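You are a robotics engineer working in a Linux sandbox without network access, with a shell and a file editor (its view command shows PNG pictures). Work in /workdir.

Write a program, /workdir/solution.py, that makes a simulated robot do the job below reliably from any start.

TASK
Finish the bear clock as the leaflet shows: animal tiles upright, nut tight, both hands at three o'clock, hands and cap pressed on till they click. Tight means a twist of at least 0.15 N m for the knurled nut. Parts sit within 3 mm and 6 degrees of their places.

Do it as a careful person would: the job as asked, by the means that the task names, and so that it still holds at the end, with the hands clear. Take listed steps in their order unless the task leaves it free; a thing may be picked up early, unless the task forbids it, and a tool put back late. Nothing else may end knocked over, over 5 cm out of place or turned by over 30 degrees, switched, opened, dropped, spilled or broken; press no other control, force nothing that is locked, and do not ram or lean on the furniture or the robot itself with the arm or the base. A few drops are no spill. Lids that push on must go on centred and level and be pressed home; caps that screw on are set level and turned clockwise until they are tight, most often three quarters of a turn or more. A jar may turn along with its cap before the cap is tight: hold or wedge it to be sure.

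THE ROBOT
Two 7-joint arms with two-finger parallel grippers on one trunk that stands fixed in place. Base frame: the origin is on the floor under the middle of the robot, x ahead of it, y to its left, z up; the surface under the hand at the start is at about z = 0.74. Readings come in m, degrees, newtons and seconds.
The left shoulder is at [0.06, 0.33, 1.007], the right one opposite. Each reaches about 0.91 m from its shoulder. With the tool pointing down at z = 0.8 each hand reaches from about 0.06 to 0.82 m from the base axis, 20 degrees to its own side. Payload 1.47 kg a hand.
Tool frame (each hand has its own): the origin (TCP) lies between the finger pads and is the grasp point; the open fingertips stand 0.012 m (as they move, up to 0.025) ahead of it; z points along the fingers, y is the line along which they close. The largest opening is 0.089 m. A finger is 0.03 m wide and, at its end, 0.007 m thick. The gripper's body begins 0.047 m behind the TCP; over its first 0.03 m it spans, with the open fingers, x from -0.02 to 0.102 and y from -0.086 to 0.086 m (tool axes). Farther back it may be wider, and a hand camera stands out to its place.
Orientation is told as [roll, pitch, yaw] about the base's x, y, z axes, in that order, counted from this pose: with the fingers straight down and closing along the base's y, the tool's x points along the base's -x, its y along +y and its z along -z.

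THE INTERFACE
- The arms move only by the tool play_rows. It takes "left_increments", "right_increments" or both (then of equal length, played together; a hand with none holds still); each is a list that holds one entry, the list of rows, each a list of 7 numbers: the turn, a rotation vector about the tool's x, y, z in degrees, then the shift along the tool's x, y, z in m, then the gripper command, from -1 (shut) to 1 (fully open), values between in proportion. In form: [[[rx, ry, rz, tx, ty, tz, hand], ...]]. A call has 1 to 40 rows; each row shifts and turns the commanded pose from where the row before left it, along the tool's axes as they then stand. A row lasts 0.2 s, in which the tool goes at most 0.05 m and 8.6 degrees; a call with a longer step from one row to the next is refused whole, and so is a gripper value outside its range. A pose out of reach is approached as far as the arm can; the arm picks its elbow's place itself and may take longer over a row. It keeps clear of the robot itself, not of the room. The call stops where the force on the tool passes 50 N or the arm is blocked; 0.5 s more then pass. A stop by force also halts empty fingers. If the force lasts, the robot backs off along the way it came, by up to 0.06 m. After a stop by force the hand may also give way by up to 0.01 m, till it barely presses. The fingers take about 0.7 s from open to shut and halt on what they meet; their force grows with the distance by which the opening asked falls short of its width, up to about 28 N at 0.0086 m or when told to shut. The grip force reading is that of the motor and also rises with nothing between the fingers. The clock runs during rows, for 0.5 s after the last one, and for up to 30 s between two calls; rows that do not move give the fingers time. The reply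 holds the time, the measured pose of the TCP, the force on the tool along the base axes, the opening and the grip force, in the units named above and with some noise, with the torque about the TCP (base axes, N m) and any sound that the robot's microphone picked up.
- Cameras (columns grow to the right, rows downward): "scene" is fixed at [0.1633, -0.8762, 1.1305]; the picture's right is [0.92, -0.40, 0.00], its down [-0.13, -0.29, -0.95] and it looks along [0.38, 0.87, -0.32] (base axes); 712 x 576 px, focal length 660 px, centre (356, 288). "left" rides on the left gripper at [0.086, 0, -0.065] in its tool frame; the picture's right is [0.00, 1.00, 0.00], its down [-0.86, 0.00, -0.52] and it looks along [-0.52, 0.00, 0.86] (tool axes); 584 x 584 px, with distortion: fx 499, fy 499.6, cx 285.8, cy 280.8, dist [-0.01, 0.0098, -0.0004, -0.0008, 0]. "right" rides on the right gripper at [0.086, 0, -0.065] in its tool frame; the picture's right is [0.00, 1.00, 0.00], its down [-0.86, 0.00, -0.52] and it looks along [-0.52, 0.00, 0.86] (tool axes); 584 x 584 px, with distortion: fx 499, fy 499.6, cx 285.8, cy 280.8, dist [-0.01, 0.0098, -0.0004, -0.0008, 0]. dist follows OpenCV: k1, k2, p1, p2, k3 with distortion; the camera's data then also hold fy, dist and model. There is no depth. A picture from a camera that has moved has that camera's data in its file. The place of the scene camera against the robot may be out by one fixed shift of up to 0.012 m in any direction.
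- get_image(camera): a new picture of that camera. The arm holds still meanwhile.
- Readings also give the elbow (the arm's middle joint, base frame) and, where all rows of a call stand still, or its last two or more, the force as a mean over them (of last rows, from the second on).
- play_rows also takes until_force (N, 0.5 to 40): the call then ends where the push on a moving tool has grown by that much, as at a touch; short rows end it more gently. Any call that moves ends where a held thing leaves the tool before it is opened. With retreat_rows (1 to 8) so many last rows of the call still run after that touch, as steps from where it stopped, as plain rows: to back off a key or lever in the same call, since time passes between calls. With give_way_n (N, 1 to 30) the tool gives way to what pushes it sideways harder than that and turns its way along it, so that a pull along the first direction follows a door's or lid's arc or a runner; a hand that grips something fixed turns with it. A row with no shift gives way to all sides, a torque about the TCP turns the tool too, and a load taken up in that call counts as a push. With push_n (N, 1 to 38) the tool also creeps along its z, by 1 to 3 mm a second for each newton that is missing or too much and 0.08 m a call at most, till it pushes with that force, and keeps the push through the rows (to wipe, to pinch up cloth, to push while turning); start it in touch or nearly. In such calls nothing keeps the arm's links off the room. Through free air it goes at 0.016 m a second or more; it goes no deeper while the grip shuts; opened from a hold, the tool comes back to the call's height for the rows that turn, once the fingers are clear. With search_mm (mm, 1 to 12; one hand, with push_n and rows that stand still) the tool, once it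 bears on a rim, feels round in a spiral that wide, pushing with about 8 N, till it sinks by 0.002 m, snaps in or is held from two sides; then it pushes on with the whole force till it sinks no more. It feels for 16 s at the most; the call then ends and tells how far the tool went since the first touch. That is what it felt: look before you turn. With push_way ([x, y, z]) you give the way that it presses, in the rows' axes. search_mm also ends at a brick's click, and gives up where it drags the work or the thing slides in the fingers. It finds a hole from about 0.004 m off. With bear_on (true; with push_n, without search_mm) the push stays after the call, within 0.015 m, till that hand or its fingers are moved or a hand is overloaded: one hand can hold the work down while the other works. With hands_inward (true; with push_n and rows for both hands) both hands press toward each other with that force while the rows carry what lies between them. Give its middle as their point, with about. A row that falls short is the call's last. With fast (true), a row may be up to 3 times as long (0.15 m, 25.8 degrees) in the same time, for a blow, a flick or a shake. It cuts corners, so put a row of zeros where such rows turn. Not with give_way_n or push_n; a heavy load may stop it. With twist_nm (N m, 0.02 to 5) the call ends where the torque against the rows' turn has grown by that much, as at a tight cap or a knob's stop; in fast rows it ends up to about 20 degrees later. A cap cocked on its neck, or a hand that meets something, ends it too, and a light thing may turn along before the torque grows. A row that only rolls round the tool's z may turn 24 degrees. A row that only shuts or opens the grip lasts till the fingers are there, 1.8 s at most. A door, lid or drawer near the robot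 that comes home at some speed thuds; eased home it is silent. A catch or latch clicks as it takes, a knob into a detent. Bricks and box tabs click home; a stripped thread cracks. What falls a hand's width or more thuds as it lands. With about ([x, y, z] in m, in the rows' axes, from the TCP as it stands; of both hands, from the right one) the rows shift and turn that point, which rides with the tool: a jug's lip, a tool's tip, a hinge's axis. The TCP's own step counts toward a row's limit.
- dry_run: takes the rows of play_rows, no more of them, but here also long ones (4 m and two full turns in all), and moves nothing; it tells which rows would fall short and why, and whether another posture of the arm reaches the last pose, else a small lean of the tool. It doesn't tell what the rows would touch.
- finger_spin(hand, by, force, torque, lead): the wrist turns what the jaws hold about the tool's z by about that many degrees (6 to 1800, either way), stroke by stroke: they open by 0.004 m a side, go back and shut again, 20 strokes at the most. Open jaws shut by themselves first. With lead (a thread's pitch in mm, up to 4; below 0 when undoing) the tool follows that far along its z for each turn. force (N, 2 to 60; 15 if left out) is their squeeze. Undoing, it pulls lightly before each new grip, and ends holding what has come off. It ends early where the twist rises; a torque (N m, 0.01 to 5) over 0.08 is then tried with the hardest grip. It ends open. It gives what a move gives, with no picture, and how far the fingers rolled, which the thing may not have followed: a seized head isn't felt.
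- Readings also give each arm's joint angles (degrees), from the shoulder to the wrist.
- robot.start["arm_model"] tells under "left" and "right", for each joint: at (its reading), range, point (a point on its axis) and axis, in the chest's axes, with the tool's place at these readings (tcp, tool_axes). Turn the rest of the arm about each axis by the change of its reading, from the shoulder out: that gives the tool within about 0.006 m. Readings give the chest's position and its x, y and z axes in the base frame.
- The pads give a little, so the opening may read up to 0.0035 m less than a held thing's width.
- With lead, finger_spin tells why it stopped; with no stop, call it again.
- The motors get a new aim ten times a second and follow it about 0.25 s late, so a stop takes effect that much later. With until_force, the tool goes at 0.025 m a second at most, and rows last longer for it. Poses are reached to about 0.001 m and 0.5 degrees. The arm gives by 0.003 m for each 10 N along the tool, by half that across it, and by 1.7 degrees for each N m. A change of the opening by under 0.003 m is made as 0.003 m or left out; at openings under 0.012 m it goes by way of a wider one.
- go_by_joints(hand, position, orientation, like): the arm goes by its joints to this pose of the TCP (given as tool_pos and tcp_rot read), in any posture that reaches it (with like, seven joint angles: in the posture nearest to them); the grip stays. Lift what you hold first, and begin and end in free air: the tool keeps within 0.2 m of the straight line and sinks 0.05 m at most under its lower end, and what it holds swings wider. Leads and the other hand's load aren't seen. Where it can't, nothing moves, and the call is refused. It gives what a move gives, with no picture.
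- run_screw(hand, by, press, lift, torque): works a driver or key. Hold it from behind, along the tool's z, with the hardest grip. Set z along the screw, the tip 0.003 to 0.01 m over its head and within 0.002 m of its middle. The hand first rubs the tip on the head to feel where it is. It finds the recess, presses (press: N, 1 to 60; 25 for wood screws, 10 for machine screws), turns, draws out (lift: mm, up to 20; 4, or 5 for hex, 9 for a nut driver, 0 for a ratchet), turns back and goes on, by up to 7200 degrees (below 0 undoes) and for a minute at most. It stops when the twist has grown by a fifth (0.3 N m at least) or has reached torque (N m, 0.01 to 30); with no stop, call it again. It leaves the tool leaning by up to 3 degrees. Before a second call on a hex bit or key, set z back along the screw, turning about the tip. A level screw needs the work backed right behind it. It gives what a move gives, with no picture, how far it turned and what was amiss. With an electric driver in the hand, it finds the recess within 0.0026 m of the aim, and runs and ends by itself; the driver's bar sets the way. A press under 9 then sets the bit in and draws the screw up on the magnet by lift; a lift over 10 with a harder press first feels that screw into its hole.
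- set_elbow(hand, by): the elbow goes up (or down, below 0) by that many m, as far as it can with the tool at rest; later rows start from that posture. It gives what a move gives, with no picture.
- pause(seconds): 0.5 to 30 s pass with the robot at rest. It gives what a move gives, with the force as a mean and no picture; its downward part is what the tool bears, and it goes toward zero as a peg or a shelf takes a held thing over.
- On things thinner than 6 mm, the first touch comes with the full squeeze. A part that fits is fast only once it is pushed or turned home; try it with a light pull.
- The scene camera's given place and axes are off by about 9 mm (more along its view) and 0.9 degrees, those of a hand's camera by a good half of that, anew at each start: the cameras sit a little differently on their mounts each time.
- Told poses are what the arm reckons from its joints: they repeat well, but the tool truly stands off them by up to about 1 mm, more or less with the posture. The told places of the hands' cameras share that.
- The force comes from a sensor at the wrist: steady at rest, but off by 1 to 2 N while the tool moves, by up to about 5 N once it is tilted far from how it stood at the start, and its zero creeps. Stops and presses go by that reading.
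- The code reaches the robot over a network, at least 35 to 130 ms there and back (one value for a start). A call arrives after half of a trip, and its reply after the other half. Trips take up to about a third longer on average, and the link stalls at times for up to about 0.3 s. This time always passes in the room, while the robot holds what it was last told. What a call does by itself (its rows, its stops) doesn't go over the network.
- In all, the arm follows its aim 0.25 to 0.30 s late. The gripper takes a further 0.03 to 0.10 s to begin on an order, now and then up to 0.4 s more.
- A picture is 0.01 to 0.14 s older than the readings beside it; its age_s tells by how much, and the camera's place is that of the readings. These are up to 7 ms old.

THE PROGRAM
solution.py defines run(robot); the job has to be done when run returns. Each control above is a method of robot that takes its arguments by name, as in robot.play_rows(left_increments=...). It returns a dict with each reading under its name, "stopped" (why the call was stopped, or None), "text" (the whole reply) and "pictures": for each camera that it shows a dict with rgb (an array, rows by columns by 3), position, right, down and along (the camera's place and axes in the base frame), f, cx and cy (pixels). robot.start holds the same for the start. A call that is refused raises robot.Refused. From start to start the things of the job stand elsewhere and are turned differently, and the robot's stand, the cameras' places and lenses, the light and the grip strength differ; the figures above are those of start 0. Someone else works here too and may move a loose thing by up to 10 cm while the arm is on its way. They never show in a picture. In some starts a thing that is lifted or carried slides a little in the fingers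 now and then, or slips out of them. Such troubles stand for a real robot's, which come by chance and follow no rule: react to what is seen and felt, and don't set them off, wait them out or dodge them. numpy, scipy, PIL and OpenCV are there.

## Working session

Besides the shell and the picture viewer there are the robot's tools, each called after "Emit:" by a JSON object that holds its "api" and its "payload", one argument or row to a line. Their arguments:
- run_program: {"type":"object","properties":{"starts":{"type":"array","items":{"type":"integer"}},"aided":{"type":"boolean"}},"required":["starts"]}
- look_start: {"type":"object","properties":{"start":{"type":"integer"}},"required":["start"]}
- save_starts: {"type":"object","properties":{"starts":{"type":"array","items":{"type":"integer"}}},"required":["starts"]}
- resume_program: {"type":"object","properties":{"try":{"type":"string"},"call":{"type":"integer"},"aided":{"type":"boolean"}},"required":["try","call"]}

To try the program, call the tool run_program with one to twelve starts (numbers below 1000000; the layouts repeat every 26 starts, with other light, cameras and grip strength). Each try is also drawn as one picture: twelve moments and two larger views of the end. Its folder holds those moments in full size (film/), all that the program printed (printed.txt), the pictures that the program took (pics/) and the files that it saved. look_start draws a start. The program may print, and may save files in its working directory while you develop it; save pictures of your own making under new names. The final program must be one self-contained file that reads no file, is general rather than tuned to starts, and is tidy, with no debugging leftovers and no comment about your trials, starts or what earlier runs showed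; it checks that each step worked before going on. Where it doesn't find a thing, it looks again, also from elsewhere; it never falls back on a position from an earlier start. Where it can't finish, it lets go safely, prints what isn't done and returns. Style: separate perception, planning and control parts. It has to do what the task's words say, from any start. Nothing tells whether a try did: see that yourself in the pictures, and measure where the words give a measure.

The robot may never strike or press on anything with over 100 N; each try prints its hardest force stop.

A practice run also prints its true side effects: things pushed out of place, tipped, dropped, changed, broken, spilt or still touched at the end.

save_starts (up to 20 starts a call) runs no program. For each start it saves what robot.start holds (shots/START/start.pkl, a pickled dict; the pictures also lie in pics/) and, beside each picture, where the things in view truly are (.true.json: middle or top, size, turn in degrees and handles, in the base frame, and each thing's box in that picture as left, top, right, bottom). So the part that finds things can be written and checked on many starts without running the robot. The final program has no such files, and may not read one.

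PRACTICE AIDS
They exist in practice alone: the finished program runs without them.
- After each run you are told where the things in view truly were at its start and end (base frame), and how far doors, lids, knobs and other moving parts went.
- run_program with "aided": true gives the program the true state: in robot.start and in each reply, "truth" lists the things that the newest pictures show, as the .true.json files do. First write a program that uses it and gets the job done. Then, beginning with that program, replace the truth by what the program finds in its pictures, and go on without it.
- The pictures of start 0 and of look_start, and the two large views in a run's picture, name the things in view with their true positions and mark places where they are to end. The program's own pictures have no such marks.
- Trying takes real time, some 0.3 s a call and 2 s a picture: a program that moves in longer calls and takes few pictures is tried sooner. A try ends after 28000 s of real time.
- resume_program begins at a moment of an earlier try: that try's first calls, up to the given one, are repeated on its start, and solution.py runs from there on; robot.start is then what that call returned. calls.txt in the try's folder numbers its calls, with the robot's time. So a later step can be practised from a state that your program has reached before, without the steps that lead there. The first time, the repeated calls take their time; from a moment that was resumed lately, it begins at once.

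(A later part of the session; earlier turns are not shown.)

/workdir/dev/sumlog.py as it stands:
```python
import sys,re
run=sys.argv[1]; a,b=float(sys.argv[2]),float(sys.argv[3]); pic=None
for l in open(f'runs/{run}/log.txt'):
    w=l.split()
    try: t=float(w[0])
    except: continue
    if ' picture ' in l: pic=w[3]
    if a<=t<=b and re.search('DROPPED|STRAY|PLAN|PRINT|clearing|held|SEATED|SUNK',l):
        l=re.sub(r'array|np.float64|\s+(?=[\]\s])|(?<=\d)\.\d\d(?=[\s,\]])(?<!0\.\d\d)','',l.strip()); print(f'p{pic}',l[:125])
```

```bash
cd /workdir; cat dev/src/00_head.py dev/src/50_task.py
```

```text
"""Assemble the bear clock as its leaflet shows.

Order of work: rosette, knurled nut, animal tiles, flower tiles, short hand, long hand, cap.
The hand cameras are calibrated on the clock's dial. Each part is looked at before it is grasped, in the fingers, and
in its place; after a trouble it is laid down or found again, and the step starts anew.

The file has five sections: geometry, models, perception, planning, and control.
Poses are 4x4 matrices in the base frame, lengths are in metres and angles in degrees.
"""
from collections import namedtuple
from contextlib import suppress
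from dataclasses import dataclass, field, replace
from functools import lru_cache
from itertools import product, takewhile

import cv2
import numpy as np
from scipy.ndimage import gaussian_filter1d
from scipy.optimize import least_squares
from scipy.spatial.transform import Rotation

MM = 0.001


class Trouble(Exception):
    """A step did not work; the message says what was seen or felt."""


# ======================================================================================
# Geometry
# ======================================================================================

def frame(position=(0, 0, 0), rotation=np.eye(3)):
    pose = np.eye(4)
    pose[:3, :3] = rotation
    pose[:3, 3] = position
    return pose


def turn(axis, degrees):
    return Rotation.from_euler(axis, degrees, degrees=True).as_matrix()


def flat_pose(x, y, z, yaw):
    return frame((x, y, z), turn("z", yaw))


def nudge(delta):
    """Pose from a shift and a rotation vector (radians)."""
    return frame(delta[:3], Rotation.from_rotvec(delta[3:]).as_matrix())


def inverse(pose):
    return frame(-pose[:3, :3].T @ pose[:3, 3], pose[:3, :3].T)


def apply(pose, points):
    return np.asarray(points) @ pose[:3, :3].T + pose[:3, 3]


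def shifted(pose, x=0.0, y=0.0, z=0.0):
    return frame(pose[:3, 3] + (x, y, z), pose[:3, :3])


def yaw_of(pose):
    return float(np.degrees(np.arctan2(pose[1, 0], pose[0, 0])))


def lean_of(pose):
    return float(np.degrees(np.arccos(np.clip(pose[2, 2], -1, 1))))


def wrap(degrees, period=360.0):
    return (degrees + period / 2) % period - period / 2


def gap_between(a, b):
    """Distance of two poses seen from above."""
    return float(np.linalg.norm(a[:2, 3] - b[:2, 3]))


def angle_between(a, b):
    return float(np.degrees(Rotation.from_matrix(a[:3, :3].T @ b[:3, :3]).magnitude()))


def between(a, b, share):
    way = Rotation.from_matrix(a[:3, :3].T @ b[:3, :3]).as_rotvec()
    return frame(a[:3, 3] + share * (b[:3, 3] - a[:3, 3]), a[:3, :3] @ Rotation.from_rotvec(share * way).as_matrix())


def paced(start, goal, stride=0.04, degrees=8.0):
    """One pose per row on the way to a goal, in even steps no longer than the stride and the angle."""
    count = 1 + int(max(np.linalg.norm(goal[:3, 3] - start[:3, 3]) / stride, angle_between(start, goal) / degrees))
    return [between(start, goal, (row + 1) / count) for row in range(count)]


def unit(vectors):
    return vectors / np.maximum(np.linalg.norm(vectors, axis=-1, keepdims=True), 1e-12)


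def at_height(xy, z):
    xy = np.asarray(xy, float)
    return np.concatenate([xy, np.broadcast_to(z, xy.shape[:-1])[..., None]], -1)


def circle(radius, count):
    angles = np.linspace(0, 2 * np.pi, count, endpoint=False)
    return np.stack([np.cos(angles), np.sin(angles)], 1) * np.reshape(radius, (-1, 1))


def grid(xs, ys):
    return np.stack(np.meshgrid(xs, ys, indexing="ij"), -1)


def resample(polygon, count):
    """Evenly spaced points on a closed polygon, and the direction of travel at each."""
    steps = np.roll(polygon, -1, 0) - polygon
    lengths = np.linalg.norm(steps, axis=1)
    ends = np.cumsum(lengths)
    along = (np.arange(count) + 0.5) * ends[-1] / count
    side = np.searchsorted(ends, along)
    share = 1 - (ends[side] - along) / lengths[side]
    return polygon[side] + steps[side] * share[:, None], unit(steps[side])


Box = namedtuple("Box", "pose low high corner", defaults=(0.0,))       # its upright edges are rounded by `corner`


def cylinder(pose, radius, bottom, top):
    return Box(pose, (-radius, -radius, bottom), (radius, radius, top), radius)


def distance_to(boxes, points):
    """Distance from each point to the nearest of the boxes; negative inside."""
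    nearest = np.full(points.shape[:-1], np.inf)
    for box in boxes:
        low, high = np.array(box.low), np.array(box.high)
        beyond = np.abs(apply(inverse(box.pose), points) - (low + high) / 2) - (high - low) / 2
        x, y, z = beyond[..., 0] + box.corner, beyond[..., 1] + box.corner, beyond[..., 2]
        flat = np.hypot(np.maximum(x, 0), np.maximum(y, 0)) + np.minimum(np.maximum(x, y), 0) - box.corner
        solid = np.hypot(np.maximum(flat, 0), np.maximum(z, 0)) + np.minimum(np.maximum(flat, z), 0)
        nearest = np.minimum(nearest, solid)
    return nearest


def hidden_by(boxes, eye, points):
    """Which points have one of the boxes between them and the eye."""
    hidden = np.zeros(points.shape[:-1], bool)
    for box in boxes:
        local = inverse(box.pose)
        start = apply(local, eye)
        way = apply(local, points) - start
        way[np.abs(way) < 1e-9] = 1e-9
        first, second = (np.array(box.low) - start) / way, (np.array(box.high) - start) / way
        enter, leave = np.minimum(first, second).max(-1), np.maximum(first, second).min(-1)
        hidden |= (enter < leave) & (enter < 1) & (leave > 0)
    return hidden


# ======================================================================================
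# Control: the job
# ======================================================================================

TIGHT_TWIST = 0.25                               # N m; the task asks for 0.15
THREAD_PITCH = 1.25                              # mm
ATTEMPTS = 10                                    # grasps for one step
ROUNDS = 3                                       # times through the steps that are left
PRESS_FORCES = (18, 26, 32, 38)
DRAG_FORCE = 4

# How far above its seat a part may come to rest before it is screwed or pressed home.
SLACK = {"tile": 0.0025, "rosette": 0.003, "nut": 0.008, "hand": 0.004, "cap": 0.003}


class Job:
    def __init__(self, robot):
        self.link = Link(robot)
        self.arms = [Arm(self.link, name) for name in ("left", "right")]
        self.scene = Scene(flat_pose(0.64, 0, TABLE_Z + CLOCK_HEIGHT, 0))
        self.at_work = None                      # the arm that is away from its place of rest
        self.last_seen = {}                      # where to look first for each kind of part
        self.awry = []                           # steps whose part has clicked on but is not seen to sit well

    # ---- Getting about ----------------------------------------------------------------

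    def travel(self, arm, goal, load=()):
        if self.at_work not in (None, arm):
            self.travel(self.at_work, self.at_work.rest)
        self.at_work = arm
        obstacles = [*self.scene.obstacles(), arm.keep_out]
        route = plan_route(arm.chain, arm.aim, goal, max(arm.opening, arm.jaw), obstacles, load)
        if route is None:
            raise Trouble(f"there is no clear way for the {arm.name} arm")
        arm.raise_elbow()
        for posture in route:
            arm.swing(posture)

    def view_of(self, arm, target, distance, heading=0, tilt=28):
        """A picture of the target, or None where the arm cannot get to a place to look from."""
        pose = plan_viewpoint(arm.chain, [*self.scene.obstacles(), arm.keep_out], target, distance, heading, tilt)
        if pose is None:
            return None
        try:
            arm.set_jaw(FULL_OPENING)
            self.travel(arm, pose)
        except Trouble as trouble:
            print(f"A view is left out: {trouble}")
            return None
        return arm.look()

    # ---- Finding things ---------------------------------------------------------------

    def calibrate_camera(self, arm):
        """Find the clock and how this arm's camera sits, from views all round. Returns these views."""
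        views, shots = [], []
        for distance, heading, tilt in 2 * ((0.42, 0, 28), (0.30, 115, 5), (0.28, 0, 10), (0.30, -115, 5),
                                            (0.36, -50, 20), (0.36, 50, 20), (0.45, 0, 10)):
            view = self.view_of(arm, self.scene.clock[:3, 3], distance, heading, tilt)
            rough = spot_clock(view) if view else None
            clock = None if rough is None else fit_clock(view, rough, [], rough=True)
            if clock is None:
                continue
            views.append(view)
            shots.append((view.told, inverse(view.pose) @ clock))
            self.scene.clock = flat_pose(*clock[:2, 3], TABLE_Z + CLOCK_HEIGHT, yaw_of(clock))
            if len(shots) >= 4:
                mount, clock, error = calibrate(shots)
                if error < 0.0025:                                       # the arm's own errors stay below this
                    arm.mount, self.scene.clock, self.scene.middle = mount, clock, clock[:2, 3]
                    for view in views:
                        view.pose = view.told @ mount
                    return views
                del shots[0]
        raise Trouble(f"the {arm.name} camera did not find the clock")

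    def survey(self, arm):
        """Views over the arm's side of the table."""
        mirror = (1, np.sign(arm.rest[1, 3]))
        spots = self.scene.middle + np.multiply([(-0.17, 0.16), (0.06, 0.20), (0.14, 0.32), (-0.10, 0.38)], mirror)
        views = [self.view_of(arm, at_height(spot, TABLE_Z), 0.36) for spot in spots]
        return [view for view in views if view]

    def prepare(self):
        of_clock, of_table = [], []
        for arm in self.arms:
            arm.go_to_rest()
        for arm in self.arms[::-1]:
            of_clock += self.calibrate_camera(arm)
            of_table += self.survey(arm)
        self.scene.leaflet = find_leaflet(of_clock + of_table, self.scene.clock)
        for view in of_table:
            self.scene.note_parts(view)

    def review_clock(self):
        """Look at the whole clock, which may have been moved."""
        for distance, heading in ((0.30, 0), (0.42, 0), (0.36, 60), (0.36, -60)):
            view = self.view_of(self.at_work, self.scene.clock[:3, 3], distance, heading, 15)
            if view and any(self.scene.note_clock(view, guess) is not None for guess in (None, spot_clock(view))):
                return view
        raise Trouble("the clock cannot be found")

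    def search(self, kind):
        """Look for a missing part: first where one was last, then on the clock and over the whole table."""
        scene = self.scene
        last = self.last_seen.get(kind, scene.middle - (0.2, 0))
        near = [(spot, 0.24, heading) for spot in (last, scene.clock[:2, 3]) for heading in (0, 80, -80)]
        sweep = scene.middle + list(product((-0.27, -0.05, 0.2), (-0.42, -0.21, 0, 0.21, 0.45)))
        far = [(spot, 0.34, 0) for spot in sorted(sweep, key=lambda spot: np.linalg.norm(spot - last))]
        for spot, distance, heading in [*near[:3], *far[:4], *near[3:], *far[4:]]:
            if scene.has_found(kind):
                return
            arm = self.at_work if abs(spot[1]) < 0.15 else self.arms[int(spot[1] < 0)]
            view = self.view_of(arm, at_height(spot, scene.surface_at(spot)), distance, heading, 15)
            if view:
                scene.note_parts(view)
                self.inspect(arm, scene.suspect(view, kind, spot))

    def inspect(self, arm, suspect):
        """Tell how a suspected part lies, from close views on three sides."""
        if suspect:
            views = [self.view_of(arm, middle_of(suspect), 0.2, heading, 15) for heading in (-70, 0, 70)]
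            self.scene.note_stray([view for view in views if view], suspect)

    # ---- Handling a part --------------------------------------------------------------

    def approach(self, plan, opening):
        """Bring the fingers close over a loose part, after a last look at it from above. Returns its pose."""
        arm, planned = plan.arm, plan.part.pose @ plan.grasp
        self.last_seen[plan.part.kind] = plan.part.pose[:2, 3]
        self.scene.tried.append(planned)
        arm.set_jaw(opening)
        self.travel(arm, shifted(planned, z=HOVER))
        pose = self.scene.claim(arm.look(), plan.part)
        arm.glide(shifted(pose @ plan.grasp, z=0.018))
        return pose

    def pick(self, plan):
        """Close the fingers on a loose part."""
        arm, kind = plan.arm, plan.part.kind
        closed, opening = pad_gaps(kind, plan.grasp)
        pose = self.approach(plan, opening)
        if arm.lower(pose @ plan.grasp, 5, stride=0.005) > 0.002:
            raise Trouble("the fingers did not get down to it")
        arm.set_jaw(0)
        if not closed - 0.0035 < arm.opening < opening - JAW_PLAY + 0.002:
            raise Trouble(f"the fingers closed to {arm.opening / MM:.0f} mm")
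        self.scene.tried.pop()
        arm.load = Sighting(kind, centred_between_pads(kind, inverse(arm.pose) @ pose, arm.opening), 1.0)

    def drag(self, plan):
        """Draw a part that cannot be grasped away with the fingertips, which bear lightly on it."""
        arm = plan.arm
        arm.lower(shifted(self.approach(plan, 0.0) @ plan.grasp, z=-0.003), 3)
        pressed = shifted(arm.aim, z=-ARM_GIVE * DRAG_FORCE)
        way = paced(pressed, shifted(pressed, *(plan.target - plan.part.pose)[:3, 3]), 0.004)
        arm.play([pressed, *way], until_force=3 * DRAG_FORCE)
        arm.rise(HOVER)
        self.scene.tried.clear()

    def carry(self, arm, goal):
        """Bring the held part to a pose."""
        kind, held, _ = arm.load
        goal, load = goal @ inverse(held), load_points(kind, held)
        way = plan_carry(arm.chain, arm.aim, goal, arm.opening, [*self.scene.obstacles(), arm.keep_out], load)
        if way:
            arm.follow(way)
        else:
            arm.rise(0.06)
            self.travel(arm, goal, load)

    def check_load(self, arm):
        """A picture, from which the part's place in the fingers is brought up to date."""
        view = arm.look()
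        part = fit_held(view, arm.load.kind, arm.load.pose)
        if part.quality < 0.4:
            raise Trouble("it is not seen in the fingers")
        arm.load = part
        return view

    def let_go(self, arm):
        arm.load = None
        arm.set_jaw(min(arm.opening + JAW_PLAY, FULL_OPENING))
        arm.rise(HOVER)

    def put_down(self, arm, target):
        """Lay the held part on the table."""
        kind = arm.load.kind
        self.last_seen[kind] = target[:2, 3]
        self.carry(arm, shifted(target, z=0.02))
        if lean_of(target) < 10:                                         # a fallen part's outline can be read two ways
            with suppress(Trouble):
                self.check_load(arm)
        arm.lower(shifted(target, z=-0.002) @ inverse(arm.load.pose), 3)
        self.let_go(arm)

    def free_hand(self):
        """After a trouble: lay down what is still held, and take the open fingers clear."""
        arm = self.at_work
        if arm.load and arm.opening > 0.005:
            part = arm.pose @ arm.load.pose
            spot = free_spot(self.scene, arm.load.kind, (self.scene.clock[0, 3] - 0.2, part[1, 3]))
            target = frame(spot, part[:3, :3]) if has_fallen_over(part) else flat_pose(*spot, yaw_of(part))
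            with suppress(Trouble):
                return self.put_down(arm, resting(arm.load.kind, target, TABLE_Z))
        if arm.load:
            self.last_seen[arm.load.kind] = arm.pose[:2, 3]
        self.let_go(arm)

    # ---- Putting a part in its place --------------------------------------------------

    def sink(self, arm, kind, goal):
        """Lower the held part, feeling its way where it bears on a step of the spindle. Tells whether it is down."""
        arm.lower(shifted(goal, z=-0.001), 4)
        for _ in range(0 if kind.shape == "tile" else 3):
            if arm.pose[2, 3] - goal[2, 3] > SLACK[kind.shape]:
                arm.push(6, search_mm=2)
        return arm.pose[2, 3] - goal[2, 3] <= SLACK[kind.shape]

    def insert(self, arm, seat):
        """Bring the held part into its seat, which is given in the clock's frame."""
        kind, grasped, _ = arm.load
        if self.scene.is_threaded(kind, arm.pose @ grasped):
            goal = self.scene.clock @ seat @ inverse(grasped)
            arm.glide(shifted(goal, z=arm.pose[2, 3] - goal[2, 3]))
            self.sink(arm, kind, goal)
            return
        entry = (0 if kind.shape == "tile" else SPINDLE_HEIGHT) - seat[2, 3]
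        hover = entry + (0.014 if kind.shape == "tile" else 0.009)
        self.carry(arm, shifted(self.scene.clock @ seat, z=hover))
        for offset in ((0, 0), (0, 0), *circle(0.001, 6)):
            view = self.check_load(arm)
            held = arm.load.pose
            slide = inverse(grasped) @ held
            if np.linalg.norm(slide[:3, 3]) > 0.0025 or lean_of(slide) > 6 or kind.blade and abs(yaw_of(slide)) > 15:
                raise Trouble("it has slid in the fingers")
            if self.scene.note_clock(view, blockers=part_boxes(kind, view.tool @ held)) is None:
                raise Trouble("the clock is not where it was")
            goal = shifted(self.scene.clock @ seat @ inverse(held), *offset)
            arm.glide(shifted(goal, z=entry + 0.003))
            if self.sink(arm, kind, goal):
                return
            arm.rise(goal[2, 3] + hover - arm.aim[2, 3])
        raise Trouble("it does not go into its place")

    def tighten(self, arm, height):
        """Screw the nut down. Between bouts the tool goes back to `height`, where the fingertips are on the knurl."""
        for _ in range(6):
            tight = arm.spin(1800, TIGHT_TWIST, THREAD_PITCH)
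            if arm.opening < NUT.width:
                raise Trouble("the fingers have come off it")
            if tight:
                return
            if abs(arm.pose[2, 3] - height) > MM:
                arm.glide(shifted(arm.aim, z=height - arm.pose[2, 3]))
        raise Trouble("it does not get tight")

    def confirm(self, arm, kind, seat, degrees=5):
        """Make sure that a part sits in its seat, looking from elsewhere if the first picture leaves a doubt."""
        self.last_seen[kind] = (self.scene.clock @ seat)[:2, 3]
        if self.scene.is_seated(arm.look(), kind, seat, degrees):
            return
        for heading in (0, 70):
            view = self.view_of(arm, (self.scene.clock @ seat)[:3, 3], 0.2, heading, 15)
            if view and self.scene.is_seated(view, kind, seat, degrees):
                return
        raise Trouble("it does not sit in its place")

    def press_home(self, arm, kind, seat, tool):
        """Press a hand or the cap on with the fingertips. `tool` is the pose in which the fingers set it on."""
        top = shifted(tool, z=kind.height - GRIP_HEIGHT[kind.shape])
        if gap_between(arm.aim, top) > 0.005:
            self.travel(arm, shifted(top, z=0.03))
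        arm.set_jaw(2 * kind.hole + 0.004 if kind.hole else 0.0)         # the spindle stays free between the fingertips
        arm.glide(shifted(top, z=0.014))
        arm.lower(shifted(top, z=-0.004), 3)
        if kind.blade and self.scene.has_turned(arm.look(), kind, seat):
            raise Trouble("it has turned on the spindle")
        for force in PRESS_FORCES:
            arm.push(force)
            if self.link.clicked:
                break
        arm.set_jaw(kind.width + JAW_PLAY)
        arm.glide(shifted(top, z=0.03))
        if not self.link.clicked:
            raise Trouble("it does not click")

    def seat(self, arm, kind, target):
        """Put the held part in its place and make it fast."""
        seat = inverse(self.scene.clock) @ target
        self.insert(arm, seat)
        tool, home, arm.load = arm.pose, target @ inverse(arm.load.pose), None
        self.last_seen[kind] = target[:2, 3]
        if kind is NUT:
            self.tighten(arm, home[2, 3] + 0.003)
        if kind is CAP:
            arm.push(PRESS_FORCES[0])
        self.let_go(arm)
        if kind.clicks and not self.link.clicked:
            self.confirm(arm, kind, seat, degrees=2.5)                   # once it has clicked it cannot be turned
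            self.press_home(arm, kind, seat, tool)
        self.confirm(arm, kind, seat)

    # ---- The leaflet's steps ----------------------------------------------------------

    def carry_out(self, step):
        """Do one step; after a trouble, find the part again and go on from where it lies."""
        self.link.clicked = False
        for _ in range(ATTEMPTS):
            try:
                self.search(step.kind)
                plan, action = plan_step(self.arms, self.scene, step)
                if plan is None:
                    break
                if action == "drag":
                    self.drag(plan)
                    continue
                self.pick(plan)
                if action == "seat":
                    self.seat(plan.arm, step.kind, plan.target)
                    self.scene.done.append(step)
                    return
                self.put_down(plan.arm, plan.target)
            except Trouble as trouble:
                print(f"{step.kind.name}: {trouble}")
                with suppress(Trouble):
                    self.free_hand()
                self.review_clock()
                if step.kind.clicks and self.link.clicked:               # it is fast and must not be forced
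                    self.scene.done.append(step)
                    self.awry.append(step)
                    return
        self.scene.forget(step.kind)
        self.search(step.kind)                                           # for the next round, and to keep clear of it

    def check_tiles(self):
        """A last look at the whole clock. A tile that has left its pocket counts as not done."""
        view = self.review_clock()
        for step in [step for step in self.scene.done if step.kind.shape == "tile"]:
            try:
                if not self.scene.shows_face(view, step):
                    self.confirm(self.at_work, step.kind, step.seat)
            except Trouble as trouble:
                print(f"{step.kind.name}: {trouble}")
                self.scene.done = [other for other in self.scene.done if other is not step]

    def run(self):
        self.prepare()
        for _ in range(ROUNDS):
            for step in self.left_undone():
                spindle_waits = any(earlier.kind.shape != "tile" for earlier in self.left_undone(before=step))
                if step.kind.shape == "tile" or not spindle_waits:
                    self.carry_out(step)
            self.check_tiles()
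            if not self.left_undone():
                break
        self.travel(self.at_work, self.at_work.rest)

    def left_undone(self, before=None):
        steps = takewhile(lambda step: step is not before, LEAFLET_STEPS)
        return [step for step in steps if not any(step is other for other in self.scene.done)]


def run(robot):
    job = Job(robot)
    try:
        job.run()
    except Trouble as trouble:
        print("Stopped:", trouble)
        if job.at_work:
            with suppress(Trouble):
                job.free_hand()
    undone = job.awry + job.left_undone()
    print("Not done: " + ", ".join(step.kind.name for step in undone) if undone else "The clock is finished.")
```

```bash
cd /workdir; python dev/sumlog.py 069_start4 0 3000 | grep -v -E "held|SUNK" | cut -c1-220 | head -80
```

```text
p12 644.6 STRAY short hand [646 41 777] rel [-36 -68.2 7] 89 0.89
p12 644.6 clearing False None
p12 644.6 PLAN short hand drag ('right', ([643, 37]), 'tilt', 80, 'cost', (0.16)) 4.3s
p17 687.8 STRAY short hand [653.8 50.58 774] rel [-29 -58 4] 170 0.93
p17 687.8 clearing True 0.0
p17 687.8 PLAN short hand lay ('left', ([654, 50.61]), 'tilt', -10, 'cost', (1.33)) 2.9s
p22 740.3 STRAY short hand [505 241 745] rel [-177 132 -24] 170 0.94
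p22 740.3 PLAN short hand lay ('left', ([506, 242]), 'tilt', 35, 'cost', (1.69)) 0.1s
p27 789.8 STRAY short hand [759.9 324.5 744] rel [ 76 215 -24] 0 0.96
p27 789.8 PLAN short hand seat ('left', ([759.9, 324.5]), 'tilt', 0, 'cost', (1.16)) 0.1s
p29 823.7 #97 l play_r 5 {'push_n': 6, 'search_mm': 2} [682.7 108.3 822.1] F [-1.4, -0.5, 0.4] Mz -0.01 w 0.0149 J [ 18 46 2 74 -
p30 825.8 SEATED True short hand [-0.45 0.25 0.7 0.27 0.15 0.55] 0.9
p32 837.9 SEATED True short hand [-0.39 -0.16 -0.56 0.42 0.19 0.92] 0.85
p32 837.9 PLAN long hand lay ('right', ([ 734, -250.55]), 'tilt', 0, 'cost', (2.7)) 1.6s
p38 875.3 STRAY long hand [463 -1 744] rel [-220.24 -110.24 -24] 0 0.89
p38 875.3 PLAN long hand seat ('left', ([463, -1.5]), 'tilt', 0, 'cost', (1.18)) 0.1s
p41 914.8 SEATED True long hand [-0.22 -0.34 1 -0.02 1 0.73] 0.84
p43 924.9 SEATED True long hand [ 0.29 -0.05 0.3 -0.09 -0.48 -0.18] 0.86
p43 924.9 PLAN cap seat ('left', ([586, 479]), 'tilt', 0, 'cost', (1.16)) 0.1s
p46 947.3 SEATED True cap [ 0.13 0.16 0.29 0.05 0.06 -1] 0.99
p47 953.6 PRINT The clock is finished.
```

```bash
cd /workdir; cat dev/src/30_planning.py
```

```text
# ======================================================================================
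# Planning
# ======================================================================================

# ---- The arm's reach and bulk ---------------------------------------------------------

class Kinematics:
    """One arm's chain. Postures are planned with the third joint at zero, which keeps the elbow up."""

    def __init__(self, model, chest):
        self.zero = np.radians(model["at"])
        self.points = apply(chest, model["point"])
        self.axes = unit(np.array(model["axis"], float) @ chest[:3, :3].T)
        self.tool = chest @ frame(model["tcp"], Rotation.from_matrix(np.array(model["tool_axes"]).T).as_matrix())
        self.shoulder = self.points[1]

    def forward(self, postures):
        """Tool poses, joint places and joint axes for rows of joint angles."""
        angles = np.radians(postures) - self.zero
        moved = np.tile(np.eye(4), (len(angles), 1, 1))
        points, axes = [], []
        for point, axis, angle in zip(self.points, self.axes, angles.T):
            points.append(moved[:, :3, :3] @ point + moved[:, :3, 3])
            axes.append(moved[:, :3, :3] @ axis)
            moved[:, :3, :3] = moved[:, :3, :3] @ Rotation.from_rotvec(np.outer(angle, axis)).as_matrix()
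            moved[:, :3, 3] = points[-1] - moved[:, :3, :3] @ point
        return moved @ self.tool, np.stack(points, 1), np.stack(axes, 1)

    def inverse(self, poses):
        """Joint angles for tool poses, and which of the poses they reach."""
        wrist = poses[:, :3, 3] + poses[:, :3, :3] @ WRIST - self.shoulder
        postures = np.tile([0.0, 20, 0, 100, 0, 75, 0], (len(poses), 1))
        postures[:, 0] = np.degrees(np.arctan2(wrist[:, 1], wrist[:, 0])) * np.sign(self.axes[0, 2])
        tools, _, axes = self.forward(postures)
        rest = tools[:, :3, :3].transpose(0, 2, 1) @ poses[:, :3, :3]
        roll = np.degrees(np.arctan2(rest[:, 1, 0] - rest[:, 0, 1], rest[:, 0, 0] + rest[:, 1, 1]))
        postures[:, 6] = roll * np.sum(axes[:, 6] * tools[:, :3, 2], 1)
        free = [0, 1, 3, 4, 5, 6]
        for _ in range(20):
            tools, points, axes = self.forward(postures)
            twist = Rotation.from_matrix(poses[:, :3, :3] @ tools[:, :3, :3].transpose(0, 2, 1)).as_rotvec()
            error = np.concatenate([poses[:, :3, 3] - tools[:, :3, 3], 0.3 * twist], 1)
            slopes = np.concatenate([np.cross(axes, tools[:, None, :3, 3] - points), 0.3 * axes], 2)[:, free]
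            damped = slopes @ slopes.transpose(0, 2, 1) + 1e-4 * np.eye(6)
            step = np.linalg.solve(damped, slopes @ error[..., None])[..., 0]
            postures[:, free] += np.degrees(step) / np.maximum(1, 2 * np.abs(step).max(1, keepdims=True))
            postures[:, 3] = np.maximum(postures[:, 3], 25)
        return wrap(postures), np.linalg.norm(error, axis=1) < 0.0005

    def strain(self, poses):
        """Postures for tool poses, and a cost that grows toward a straight elbow or wrist and the roll's ends."""
        postures, reached = self.inverse(poses)
        elbow, swivel, wrist, roll = postures[:, 3], np.abs(postures[:, 4]), postures[:, 5], np.abs(postures[:, 6])
        excess = np.stack([(55 - elbow) / 23, (elbow - 150) / 20, (swivel - 60) / 50, (30 - wrist) / 18,
                           (wrist - 140) / 20, (roll - 110) / 45], 1).clip(0)
        return postures, np.where(reached & (excess.max(1) < 1), (excess ** 2).sum(1), np.inf)

    def clearance(self, postures, opening, obstacles, load=()):
        """The least gap between the obstacles and the arm, its gripper and what that holds."""
        tools, joints, _ = self.forward(postures)
        forearm = joints[:, 3:4] + (joints[:, 5:6] - joints[:, 3:4]) * np.linspace(0, 1, 5)[:, None]
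        forearm_gap = distance_to(obstacles, forearm).min(1) - FOREARM_RADIUS
        return np.minimum(gripper_clearance(tools, opening, obstacles, load), forearm_gap)


def gripper_clearance(tools, opening, obstacles, load=()):
    balls = np.array([*gripper_balls(opening), *((*point, 0) for point in load)])
    centres = np.einsum("nij,kj->nki", tools[:, :3, :3], balls[:, :3]) + tools[:, None, :3, 3]
    return (distance_to(obstacles, centres) - balls[:, 3]).min(1)


def load_points(kind, held):
    """Points, in the tool's frame, that stand for a held part."""
    points = []
    for box in part_boxes(kind, np.eye(4), 0):
        points += product(*(np.linspace(a, b, 2 + int((b - a) / 0.015)) for a, b in zip(box.low, box.high)))
    return apply(held, points)


def gripper_balls(opening):
    """Balls (x, y, z, radius) that enclose the gripper: tightly at the fingertips, amply farther back."""
    tip, inner = fingertip_reach(opening), opening / 2
    finger = [(x, inner + y, tip - back, 0) for x in np.linspace(-PAD_HALF_WIDTH, PAD_HALF_WIDTH, 5)
              for y, back in ((0, 0), (0.007, 0), (0.007, 0.008))]
    finger += [(x, inner + 0.005, tip - back, 0.009) for x in (-0.008, 0.008) for back in (0.016, 0.028)]
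    finger += [(x, inner + 0.012, -0.023, 0.014) for x in (-0.007, 0.007)]
    finger += [(0, inner + 0.024, -0.050, 0.028), (0, 0.030, -0.080, 0.034)]
    body = [(0, 0, -0.115, 0.052), (0, 0, -0.165, 0.055), (0, 0, -0.225, 0.060), (0.092, 0, -0.081, 0.031),
            (0.060, 0, -0.110, 0.025), (-0.045, 0, -0.088, 0.027), (-0.045, 0, -0.112, 0.027)]
    return [*finger, *((x, -y, z, radius) for x, y, z, radius in finger), *body]


def rest_pose(side):
    """Where an arm waits; side is 1 for the left one and -1 for the right."""
    return tool_pose((0.32, 0.34 * side, TABLE_Z + 0.29), 0, 0)


def rest_space(side):
    return Box(rest_pose(side) @ frame(rotation=turn("x", 180)), (-0.4, -0.09, -0.04), (0.13, 0.09, 0.5), 0.05)


def tool_pose(position, heading, tilt):
    """Fingers down with the camera toward `heading`; a positive tilt leans the fingers toward the camera."""
    return frame(position, turn("z", heading) @ turn("y", -tilt) @ np.diag([1.0, -1.0, -1.0]))


def untilted(tool):
    return tool_pose(tool[:3, 3], np.degrees(np.arctan2(tool[0, 1], -tool[1, 1])), 0)


# ---- Routes ---------------------------------------------------------------------------

def plan_route(chain, start, goal, opening, obstacles, load=()):
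    """Postures that lead from the tool pose start to goal, as low as the obstacles allow, or None."""
    ends, reached = chain.inverse(np.array([start, goal]))
    if not reached[1]:
        return None
    margin = min(0.018, chain.clearance(ends, opening, obstacles, load).min() - 0.002)
    levels = TABLE_Z + np.array([0.0, 0.10, 0.13, 0.17, 0.22, 0.32])
    for tilt, pull, level in product((1.0, 0.4), (0.0, 0.10, 0.20), levels):
        rise, fall = (shifted(between(untilted(end), end, tilt), z=max(0, level - end[2, 3])) for end in (start, goal))
        detour = [shifted(rise, -pull), shifted(fall, -pull)] if pull else []
        for corners in ([rise, *detour], [*detour, fall], [rise, *detour, fall]):
            postures, reached = chain.inverse(np.array([*corners, goal]))
            path = [ends[0]]
            for posture in postures:
                if np.abs(posture - path[-1]).max() > 0.01:
                    path.append(posture)
            steps = [np.linspace(a, b, 2 + int(np.abs(b - a).max() / 1.5)) for a, b in zip(path, path[1:])]
            swept = np.concatenate([ends, *steps])
            if reached.all() and chain.clearance(swept, opening, obstacles, load).min() >= margin:
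                return path[1:]
    return None


def plan_carry(chain, start, goal, opening, obstacles, load):
    """Tool poses, one per row, that carry a load slowly and low along a straight line, or None."""
    ends, _ = chain.inverse(np.array([start, goal]))
    count = 2 + int(max(gap_between(start, goal) / 0.02, np.abs(ends[1] - ends[0]).max() / 6))
    poses = chain.forward(np.linspace(*ends, count))[0]
    poses[:, :2, 3] = np.linspace(start[:2, 3], goal[:2, 3], count)
    levels = min(start[2, 3], goal[2, 3]) + np.arange(0, 0.15, 0.004)
    gaps = []
    for level in levels:
        poses[:, 2, 3] = level
        gaps.append(gripper_clearance(poses, opening, obstacles, load))
    tight = np.array(gaps) < np.minimum(0.012, gaps[-1] - 0.002)
    lowest = np.where(tight, levels[:, None] + 0.004, levels[0]).max(0)
    apart = np.abs(np.arange(count)[:, None] - np.arange(count))
    poses[:, 2, 3] = (lowest - 0.012 * np.maximum(apart - 1, 0)).max(1)
    postures, strain = chain.strain(poses)
    if not np.isfinite(strain).all() or chain.clearance(postures, opening, obstacles, load).min() < 0.004:
        return None
    first = shifted(start, z=max(0, poses[0, 2, 3] - start[2, 3]))
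    last = shifted(goal, z=max(0, poses[-1, 2, 3] - goal[2, 3]))
    corners = [start, first, first, *poses[1:-1], last, last, goal, goal]
    return [pose for a, b in zip(corners, corners[1:]) for pose in paced(a, b, 0.025, 8.4)]


def plan_viewpoint(chain, obstacles, target, distance, heading, tilt):
    """A tool pose near the wished heading and tilt whose camera looks at the target, or None.

    The heading counts from the direction in which the arm reaches out.
    """
    outward = np.degrees(np.arctan2(*(np.asarray(target) - chain.shoulder)[1::-1]))
    poses, costs = [], []
    for more_heading in range(-60, 61, 15):
        for more_tilt in range(-30, 21, 10):
            pose = tool_pose((0, 0, 0), outward + heading + more_heading, tilt + more_tilt)
            poses.append(shifted(pose, *(target - apply(pose, CAMERA_PLACE + distance * CAMERA_VIEW))))
            costs.append((more_heading / 30) ** 2 + (more_tilt / 15) ** 2)
    postures, strain = chain.strain(np.array(poses))
    costs = np.where(chain.clearance(postures, FULL_OPENING, obstacles) > 0.025, costs + 2 * strain, np.inf)
    return poses[int(costs.argmin())] if np.isfinite(costs.min()) else None


# ---- Grasps ---------------------------------------------------------------------------

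HOVER = 0.045                                    # height over a grasp from which the camera checks it
JAW_PLAY = 0.011                                 # how much wider than a part the fingers open
GRIP_HEIGHT = {                                  # of the fingertips over a part's foot
    "tile": 0.0058, "rosette": 0.0025, "nut": 0.003, "hand": 0.0038, "cap": 0.003}
DRAG_LENGTH = 0.025
ANY_TILT = (0, 10, 20, 27, 33, 38, 42, 46, 52, -10, -20)

# The arm takes the part with the tool at `grasp` in the part's frame, and brings it to the pose `target`.
Transfer = namedtuple("Transfer", "arm part grasp target cost")


def cheapest(plans):
    return min(filter(None, plans), key=lambda plan: plan.cost, default=None)


def grasp_pose(kind, heading, tilt, tip_height, along_pad):
    """The tool with the lowest corners of its pads tip_height over the origin's level, which lies under along_pad."""
    pose = tool_pose((0, 0, 0), heading, tilt)
    tip = fingertip_reach(kind.width)
    middle = apply(pose, (along_pad, 0, tip))
    lowest = apply(pose, (-PAD_HALF_WIDTH * np.sign(tilt), 0, tip))
    return shifted(pose, -middle[0], -middle[1], tip_height - lowest[2])


def grasp_choices(kind, tilts, tip_height, skews=(0,)):
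    """Grasps on an upright part, and a cost for each. With no skew the pads lie flat on it."""
    grasps, costs = [], []
    for heading, skew, tilt in product(np.arange(kind.flats[0], 360, kind.flats[1]), skews, tilts):
        grasps.append(grasp_pose(kind, heading + skew, tilt, tip_height, -0.9 * PAD_HALF_WIDTH * np.tanh(tilt / 20)))
        blade_hidden = (1 - np.cos(np.radians(heading))) / 4 + abs(np.sin(np.radians(heading))) if kind.blade else 0
        costs.append((tilt / (35 if tilt > 0 else 15)) ** 2 + abs(skew) / 10 + blade_hidden)
    return np.array(grasps), np.array(costs)


def centred_between_pads(kind, held, opening):
    """A part's pose in the tool once the closing pads have centred it and, if they got that far, squared it."""
    skew = wrap(np.degrees(np.arctan2(held[1, 1], held[1, 0])) - kind.flats[0], kind.flats[1])
    on_flats = -0.004 < opening - kind.width < 0.0015 and abs(skew) < 0.45 * kind.flats[1]
    if kind.shape in ("tile", "rosette", "hand") and on_flats:
        held = held @ flat_pose(0, 0, 0, skew)
    return shifted(held, y=-apply(held, (0, 0, kind.height / 2))[1])


def pad_gaps(kind, grasp):
    """How far apart the pads are when they have closed on a part, and when they are open for the grasp."""
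    if abs(grasp[2, 1]) > 0.7:
        return kind.height, kind.height + JAW_PLAY
    if kind.blade and apply(grasp, (0, 0, fingertip_reach(kind.width)))[0] > PAD_HALF_WIDTH:
        return 0.009, 0.012 + JAW_PLAY                                   # the blade tapers
    across = np.abs(grasp[:2, 1]).sum() if kind.shape == "tile" else 1.0
    return kind.width, kind.width * (0.3 + 0.7 * across) + JAW_PLAY


def rate_poses(chain, poses, opening, obstacles):
    """The cost of lowering the tool to each pose, with the roll it takes; infinite where that cannot be done."""
    _, first, repeats = np.unique(np.round(poses.reshape(len(poses), -1), 5) + 0.0, axis=0,
                                  return_index=True, return_inverse=True)
    poses = poses[first]
    postures, costs = chain.strain(poses)
    fit = np.flatnonzero(np.isfinite(costs))
    if len(fit):
        above, strain = chain.strain(np.array([shifted(pose, z=HOVER + 0.015) for pose in poses[fit]]))
        gaps = [chain.clearance(postures[fit] + share * (above - postures[fit]), opening, obstacles)
                for share in (0, 0.15, 0.5, 1)]
        cramped = np.clip(1 - gaps[1] / 0.009, 0, 1)
        costs[fit] += np.where(np.min(gaps, 0) > 0.0004, 0.3 * strain + 3 * cramped ** 2, np.inf)
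    return costs[repeats.ravel()], postures[repeats.ravel(), 6]


def plan_transfer(arms, scene, part, targets, grasps, awkward, shut=False):
    """The cheapest way for one arm to bring a part to one of the target poses by one of the grasps, or None."""
    plans, tools = [], part.pose @ grasps
    closed, opening = (0.0, 0.0) if shut else max(pad_gaps(part.kind, grasp) for grasp in grasps)
    for arm in arms:
        obstacles = [*scene.obstacles(apart_from=part), arm.keep_out]
        pick, pick_roll = rate_poses(arm.chain, tools, opening, obstacles)
        pick[gripper_clearance(tools, closed, obstacles) < 0.001] = np.inf               # the pads would catch more
        for tried in scene.tried:
            pick += [2 * (gap_between(tried, tool) < 0.01 and angle_between(tried, tool) < 25) for tool in tools]
        usable = np.flatnonzero(np.isfinite(pick))
        if not len(usable) or not targets:
            continue
        places = (np.array(targets)[:, None] @ grasps[usable]).reshape(-1, 4, 4)
        place, place_roll = (values.reshape(len(targets), -1)
                             for values in rate_poses(arm.chain, places, opening, obstacles))
        costs = (pick + awkward)[usable] + place + np.abs(place_roll - pick_roll[usable]) / 600
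        target, grasp = np.unravel_index(costs.argmin(), costs.shape)
        cost, grasp = costs.min() + 3 * gap_between(part.pose, targets[target]), grasps[usable[grasp]]
        if np.isfinite(cost):
            way_there = plan_route(arm.chain, arm.rest, shifted(part.pose @ grasp, z=HOVER), opening, obstacles)
            plans.append(Transfer(arm, part, grasp, targets[target], cost if way_there else cost + 5))
    return cheapest(plans)


def plan_seating(arms, scene, part, step):
    """A transfer straight to the part's seat. What is screwed or pressed on needs an upright tool."""
    kind = step.kind
    targets = [scene.clock @ step.seat @ flat_pose(0, 0, 0, yaw) for yaw in np.arange(0, 360, kind.symmetry or 15)]
    tilts = ANY_TILT if kind.shape in ("tile", "rosette") else (0,)
    return plan_transfer(arms, scene, part, targets, *grasp_choices(kind, tilts, GRIP_HEIGHT[kind.shape]))


def free_spot(scene, kind, near, apart_from=None):
    """The place on the bare table, near a wished one, that has room for a part and the fingers round it."""
    x, y = scene.middle
    spots = grid(np.arange(x - ROOM_BEHIND + 0.07, x + 0.1, 0.01), np.arange(y - 0.35, y + 0.35, 0.01))
    spots = at_height(spots, TABLE_Z).reshape(-1, 3)
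    room = distance_to(scene.obstacles(apart_from)[1:], spots + (0, 0, MM))
    wanted = max(0.055, kind.blade + 0.015)
    return spots[np.argmin(np.linalg.norm(spots[:, :2] - near, axis=1) + 20 * np.maximum(wanted - room, 0))]


def plan_staging(arms, scene, part, step):
    """A transfer to a place on the table from which the part can be seated, or None."""
    kind, plans = part.kind, []
    spot = free_spot(scene, kind, (scene.clock[0, 3] - 0.22, 0), part)
    others = replace(scene, loose=[other for other in scene.loose if other is not part])
    tip_height = min(GRIP_HEIGHT[kind.shape], 0.0038) if lies_on_table(part.pose) else GRIP_HEIGHT[kind.shape] + 0.001
    square, skewed = (grasp_choices(kind, ANY_TILT, tip_height, skews) for skews in ((0,), range(-36, 37, 6)))
    for yaw in np.arange(0, kind.symmetry or 1, 45):
        staged = part._replace(pose=flat_pose(*spot, yaw))
        second = plan_seating(arms, others, staged, step)
        targets = [staged.pose @ flat_pose(0, 0, 0, more) for more in np.arange(0, 360, kind.symmetry or 15)]
        first = second and (plan_transfer(arms, scene, part, targets, *square)
                            or plan_transfer(arms, scene, part, targets, *skewed))
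        if first:
            plans.append(first._replace(cost=first.cost + second.cost))
    return cheapest(plans)


def footing(scene, part):
    """The frame in which a fallen part lies: on the surface under it, with x toward its top, a flat or its tip."""
    if part.kind.blade:
        return part.pose @ upturned(part.kind), False
    spot, on_side = middle_of(part)[:2], lean_of(part.pose) < 135
    level = max(apply(part.pose, cloud_of(part.kind))[:, 2].min(), scene.surface_at(spot))
    heading = np.degrees(np.arctan2(*part.pose[1::-1, 2])) if on_side else yaw_of(part.pose) + part.kind.flats[0]
    return flat_pose(*spot, level, heading), on_side


def leaves_elbow_room(scene, tool):
    """Whether the wrist keeps well off the walls. With the tool laid far over, the arm swings its elbow out."""
    return distance_to(scene.walls(), apply(tool, [WRIST]))[0] > FOREARM_RADIUS + 0.09


def plan_righting(arms, scene, part):
    """A transfer that tips a fallen part so far that it topples from face to side, or from its side onto its foot.

    An upturned hand is stood on its tip, from where it topples onto its foot.
    """
    kind, (under, on_side) = part.kind, footing(scene, part)
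    if kind.blade:
        headings, along_pad, tilts = (180,), 0.009, ((-35, 70), (-28, 76), (-40, 63), (-20, 82))
    elif on_side:
        headings, along_pad, tilts = (0,), -0.009, ((0, 56), (-10, 48), (10, 61), (20, 61))
    else:
        headings, along_pad, tilts = range(0, 360, kind.flats[1]), 0.0, ((-17, 61),)
    for first, last in tilts:
        plans = []
        for arm, heading in product(arms, headings):
            places = [free_spot(scene, kind, (ahead, 0.7 * arm.rest[1, 3]), part) for ahead in (0.52, 0.62, 0.72)]
            grasp = inverse(part.pose) @ under @ grasp_pose(kind, heading, first, 0.0015, along_pad)
            release = shifted(grasp_pose(kind, 0, last, 0.0015, along_pad), 0.02)        # it topples toward the wrist
            tools = [flat_pose(*place, outward) @ release for place, outward in product(places, range(-90, 91, 15))]
            targets = [tool @ inverse(grasp) for tool in tools if leaves_elbow_room(scene, tool)]
            targets = [max(target, resting(kind, target, TABLE_Z), key=lambda pose: pose[2, 3]) for target in targets]
            plans.append(plan_transfer([arm], scene, part, targets, grasp[None], 0))
        if any(plans):
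            return cheapest(plans)
    return None


def plan_clearing(arms, scene, part):
    """A transfer that brings a fallen part, as it lies, to a place on the table where it can be righted, or None."""
    kind, (under, on_side) = part.kind, footing(scene, part)
    others = replace(scene, loose=[other for other in scene.loose if other is not part])
    places = [free_spot(scene, kind, (0.5, 0.7 * arm.rest[1, 3]), part) for arm in arms]
    lie = inverse(under) @ part.pose
    targets = [flat_pose(*place, yaw) @ lie for place, yaw in product(places, range(0, 360, 30))]
    targets = [target for target in targets if plan_righting(arms, others, part._replace(pose=target))]
    middle = apply(lie, (0, 0, kind.height / 2))[2]
    if kind.blade:                                                       # by its hub, or else by its blade
        holds = (under, (0, 180)), (under @ frame((0.028, 0, 0.0035)), (0, 180))
    elif on_side:                                                        # by its sides, or else by its ends
        holds = (under, (0, 180)), (under, (90, 270))
    else:
        holds = ((under, range(0, 360, kind.flats[1])),)
    for origin, headings in holds:
        ways = np.array(list(product(headings, ANY_TILT, (0.0015, middle - 0.003), (-0.009, 0, 0.009))))
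        slope = np.sin(np.radians(ways[:, 1]))
        ways = ways[ways[:, 2] + PAD_HALF_WIDTH * np.abs(slope) + ways[:, 3] * slope < 1.3 * middle]   # a deep hold
        grasps = np.array([inverse(part.pose) @ origin @ grasp_pose(kind, *way) for way in ways])
        plan = plan_transfer(arms, scene, part, targets, grasps, (ways[:, 1] / 35) ** 2 + 30 * np.abs(ways[:, 3]))
        if plan:
            return plan
    return None


def plan_dragging(arms, scene, part):
    """A transfer in which an edge of the shut fingertips draws a part by its top toward more room, or None.

    A hand on its side is drawn across its blade, so that it topples.
    """
    kind, middle = part.kind, middle_of(part)
    skin = apply(part.pose, cloud_of(kind))
    skin = skin[np.linalg.norm(skin - middle, axis=1) < kind.width]
    top = np.array([*skin[skin[:, 2] > skin[:, 2].max() - 0.002, :2].mean(0), skin[:, 2].max()])
    level, ways = scene.surface_at(middle[:2]), at_height(circle(DRAG_LENGTH, 16), 0)
    around = [box for box in scene.obstacles(part) if apply(box.pose, box.high)[2] > level + MM]
    gains = distance_to(around, middle + ways) + distance_to(around, middle + ways / 3)
    gains += np.abs(ways @ part.pose[:3, 2]) * bool(kind.blade) - (scene.surface_at((middle + ways)[:, :2]) != level)
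    touches, awkward = [], []
    for heading, tilt, offset in product(range(0, 360, 30), (10, 20, 33, 46, -10, -20), ((0, 0), *circle(0.004, 3))):
        touches.append(shifted(grasp_pose(kind, heading, tilt, 0, -PAD_HALF_WIDTH * np.sign(tilt)), *offset))
        awkward.append(abs(np.sin(np.radians(heading))) + (tilt / 35) ** 2 + any(offset))
    for way in ways[np.argsort(-gains)[:4]]:
        grasps = inverse(part.pose) @ flat_pose(*top, np.degrees(np.arctan2(way[1], way[0]))) @ np.array(touches)
        plan = plan_transfer(arms, scene, part, [shifted(part.pose, *way)], grasps, np.array(awkward), shut=True)
        if plan:
            return plan
    return None


def plan_upright(arms, scene, parts, step):
    """For parts that stand on their feet: the transfer to the seat, or to a better place on the table first."""
    direct = cheapest(plan_seating(arms, scene, part, step) for part in parts)
    if direct and scene.is_threaded(step.kind, direct.part.pose):
        return direct, "seat"
    if direct and lean_of(direct.part.pose) > 4:
        direct = None
    if direct and direct.cost < 3.5:
        return direct, "seat"
    staging = cheapest(plan_staging(arms, scene, part, step) for part in parts)
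    if direct and (staging is None or direct.cost < staging.cost + 1):
        return direct, "seat"
    return staging, "lay"


def plan_step(arms, scene, step):
    """The next transfer for a step, or None, and whether it is to "seat" the part, "lay" it down or "drag" it."""
    parts = [part for part in scene.loose if part.kind is step.kind]
    fallen = [part for part in parts if has_fallen_over(part.pose)]
    if fallen:
        plan, action = plan_righting(arms, scene, fallen[0]) or plan_clearing(arms, scene, fallen[0]), "lay"
    else:
        plan, action = plan_upright(arms, scene, parts, step)
    if plan is None or sum(gap_between(tried, plan.part.pose) < 0.035 for tried in scene.tried) >= 3:
        dragging = cheapest(plan_dragging(arms, scene, part) for part in ([plan.part] if plan else fallen or parts))
        if dragging:
            return dragging, "drag"
    return plan, action
```

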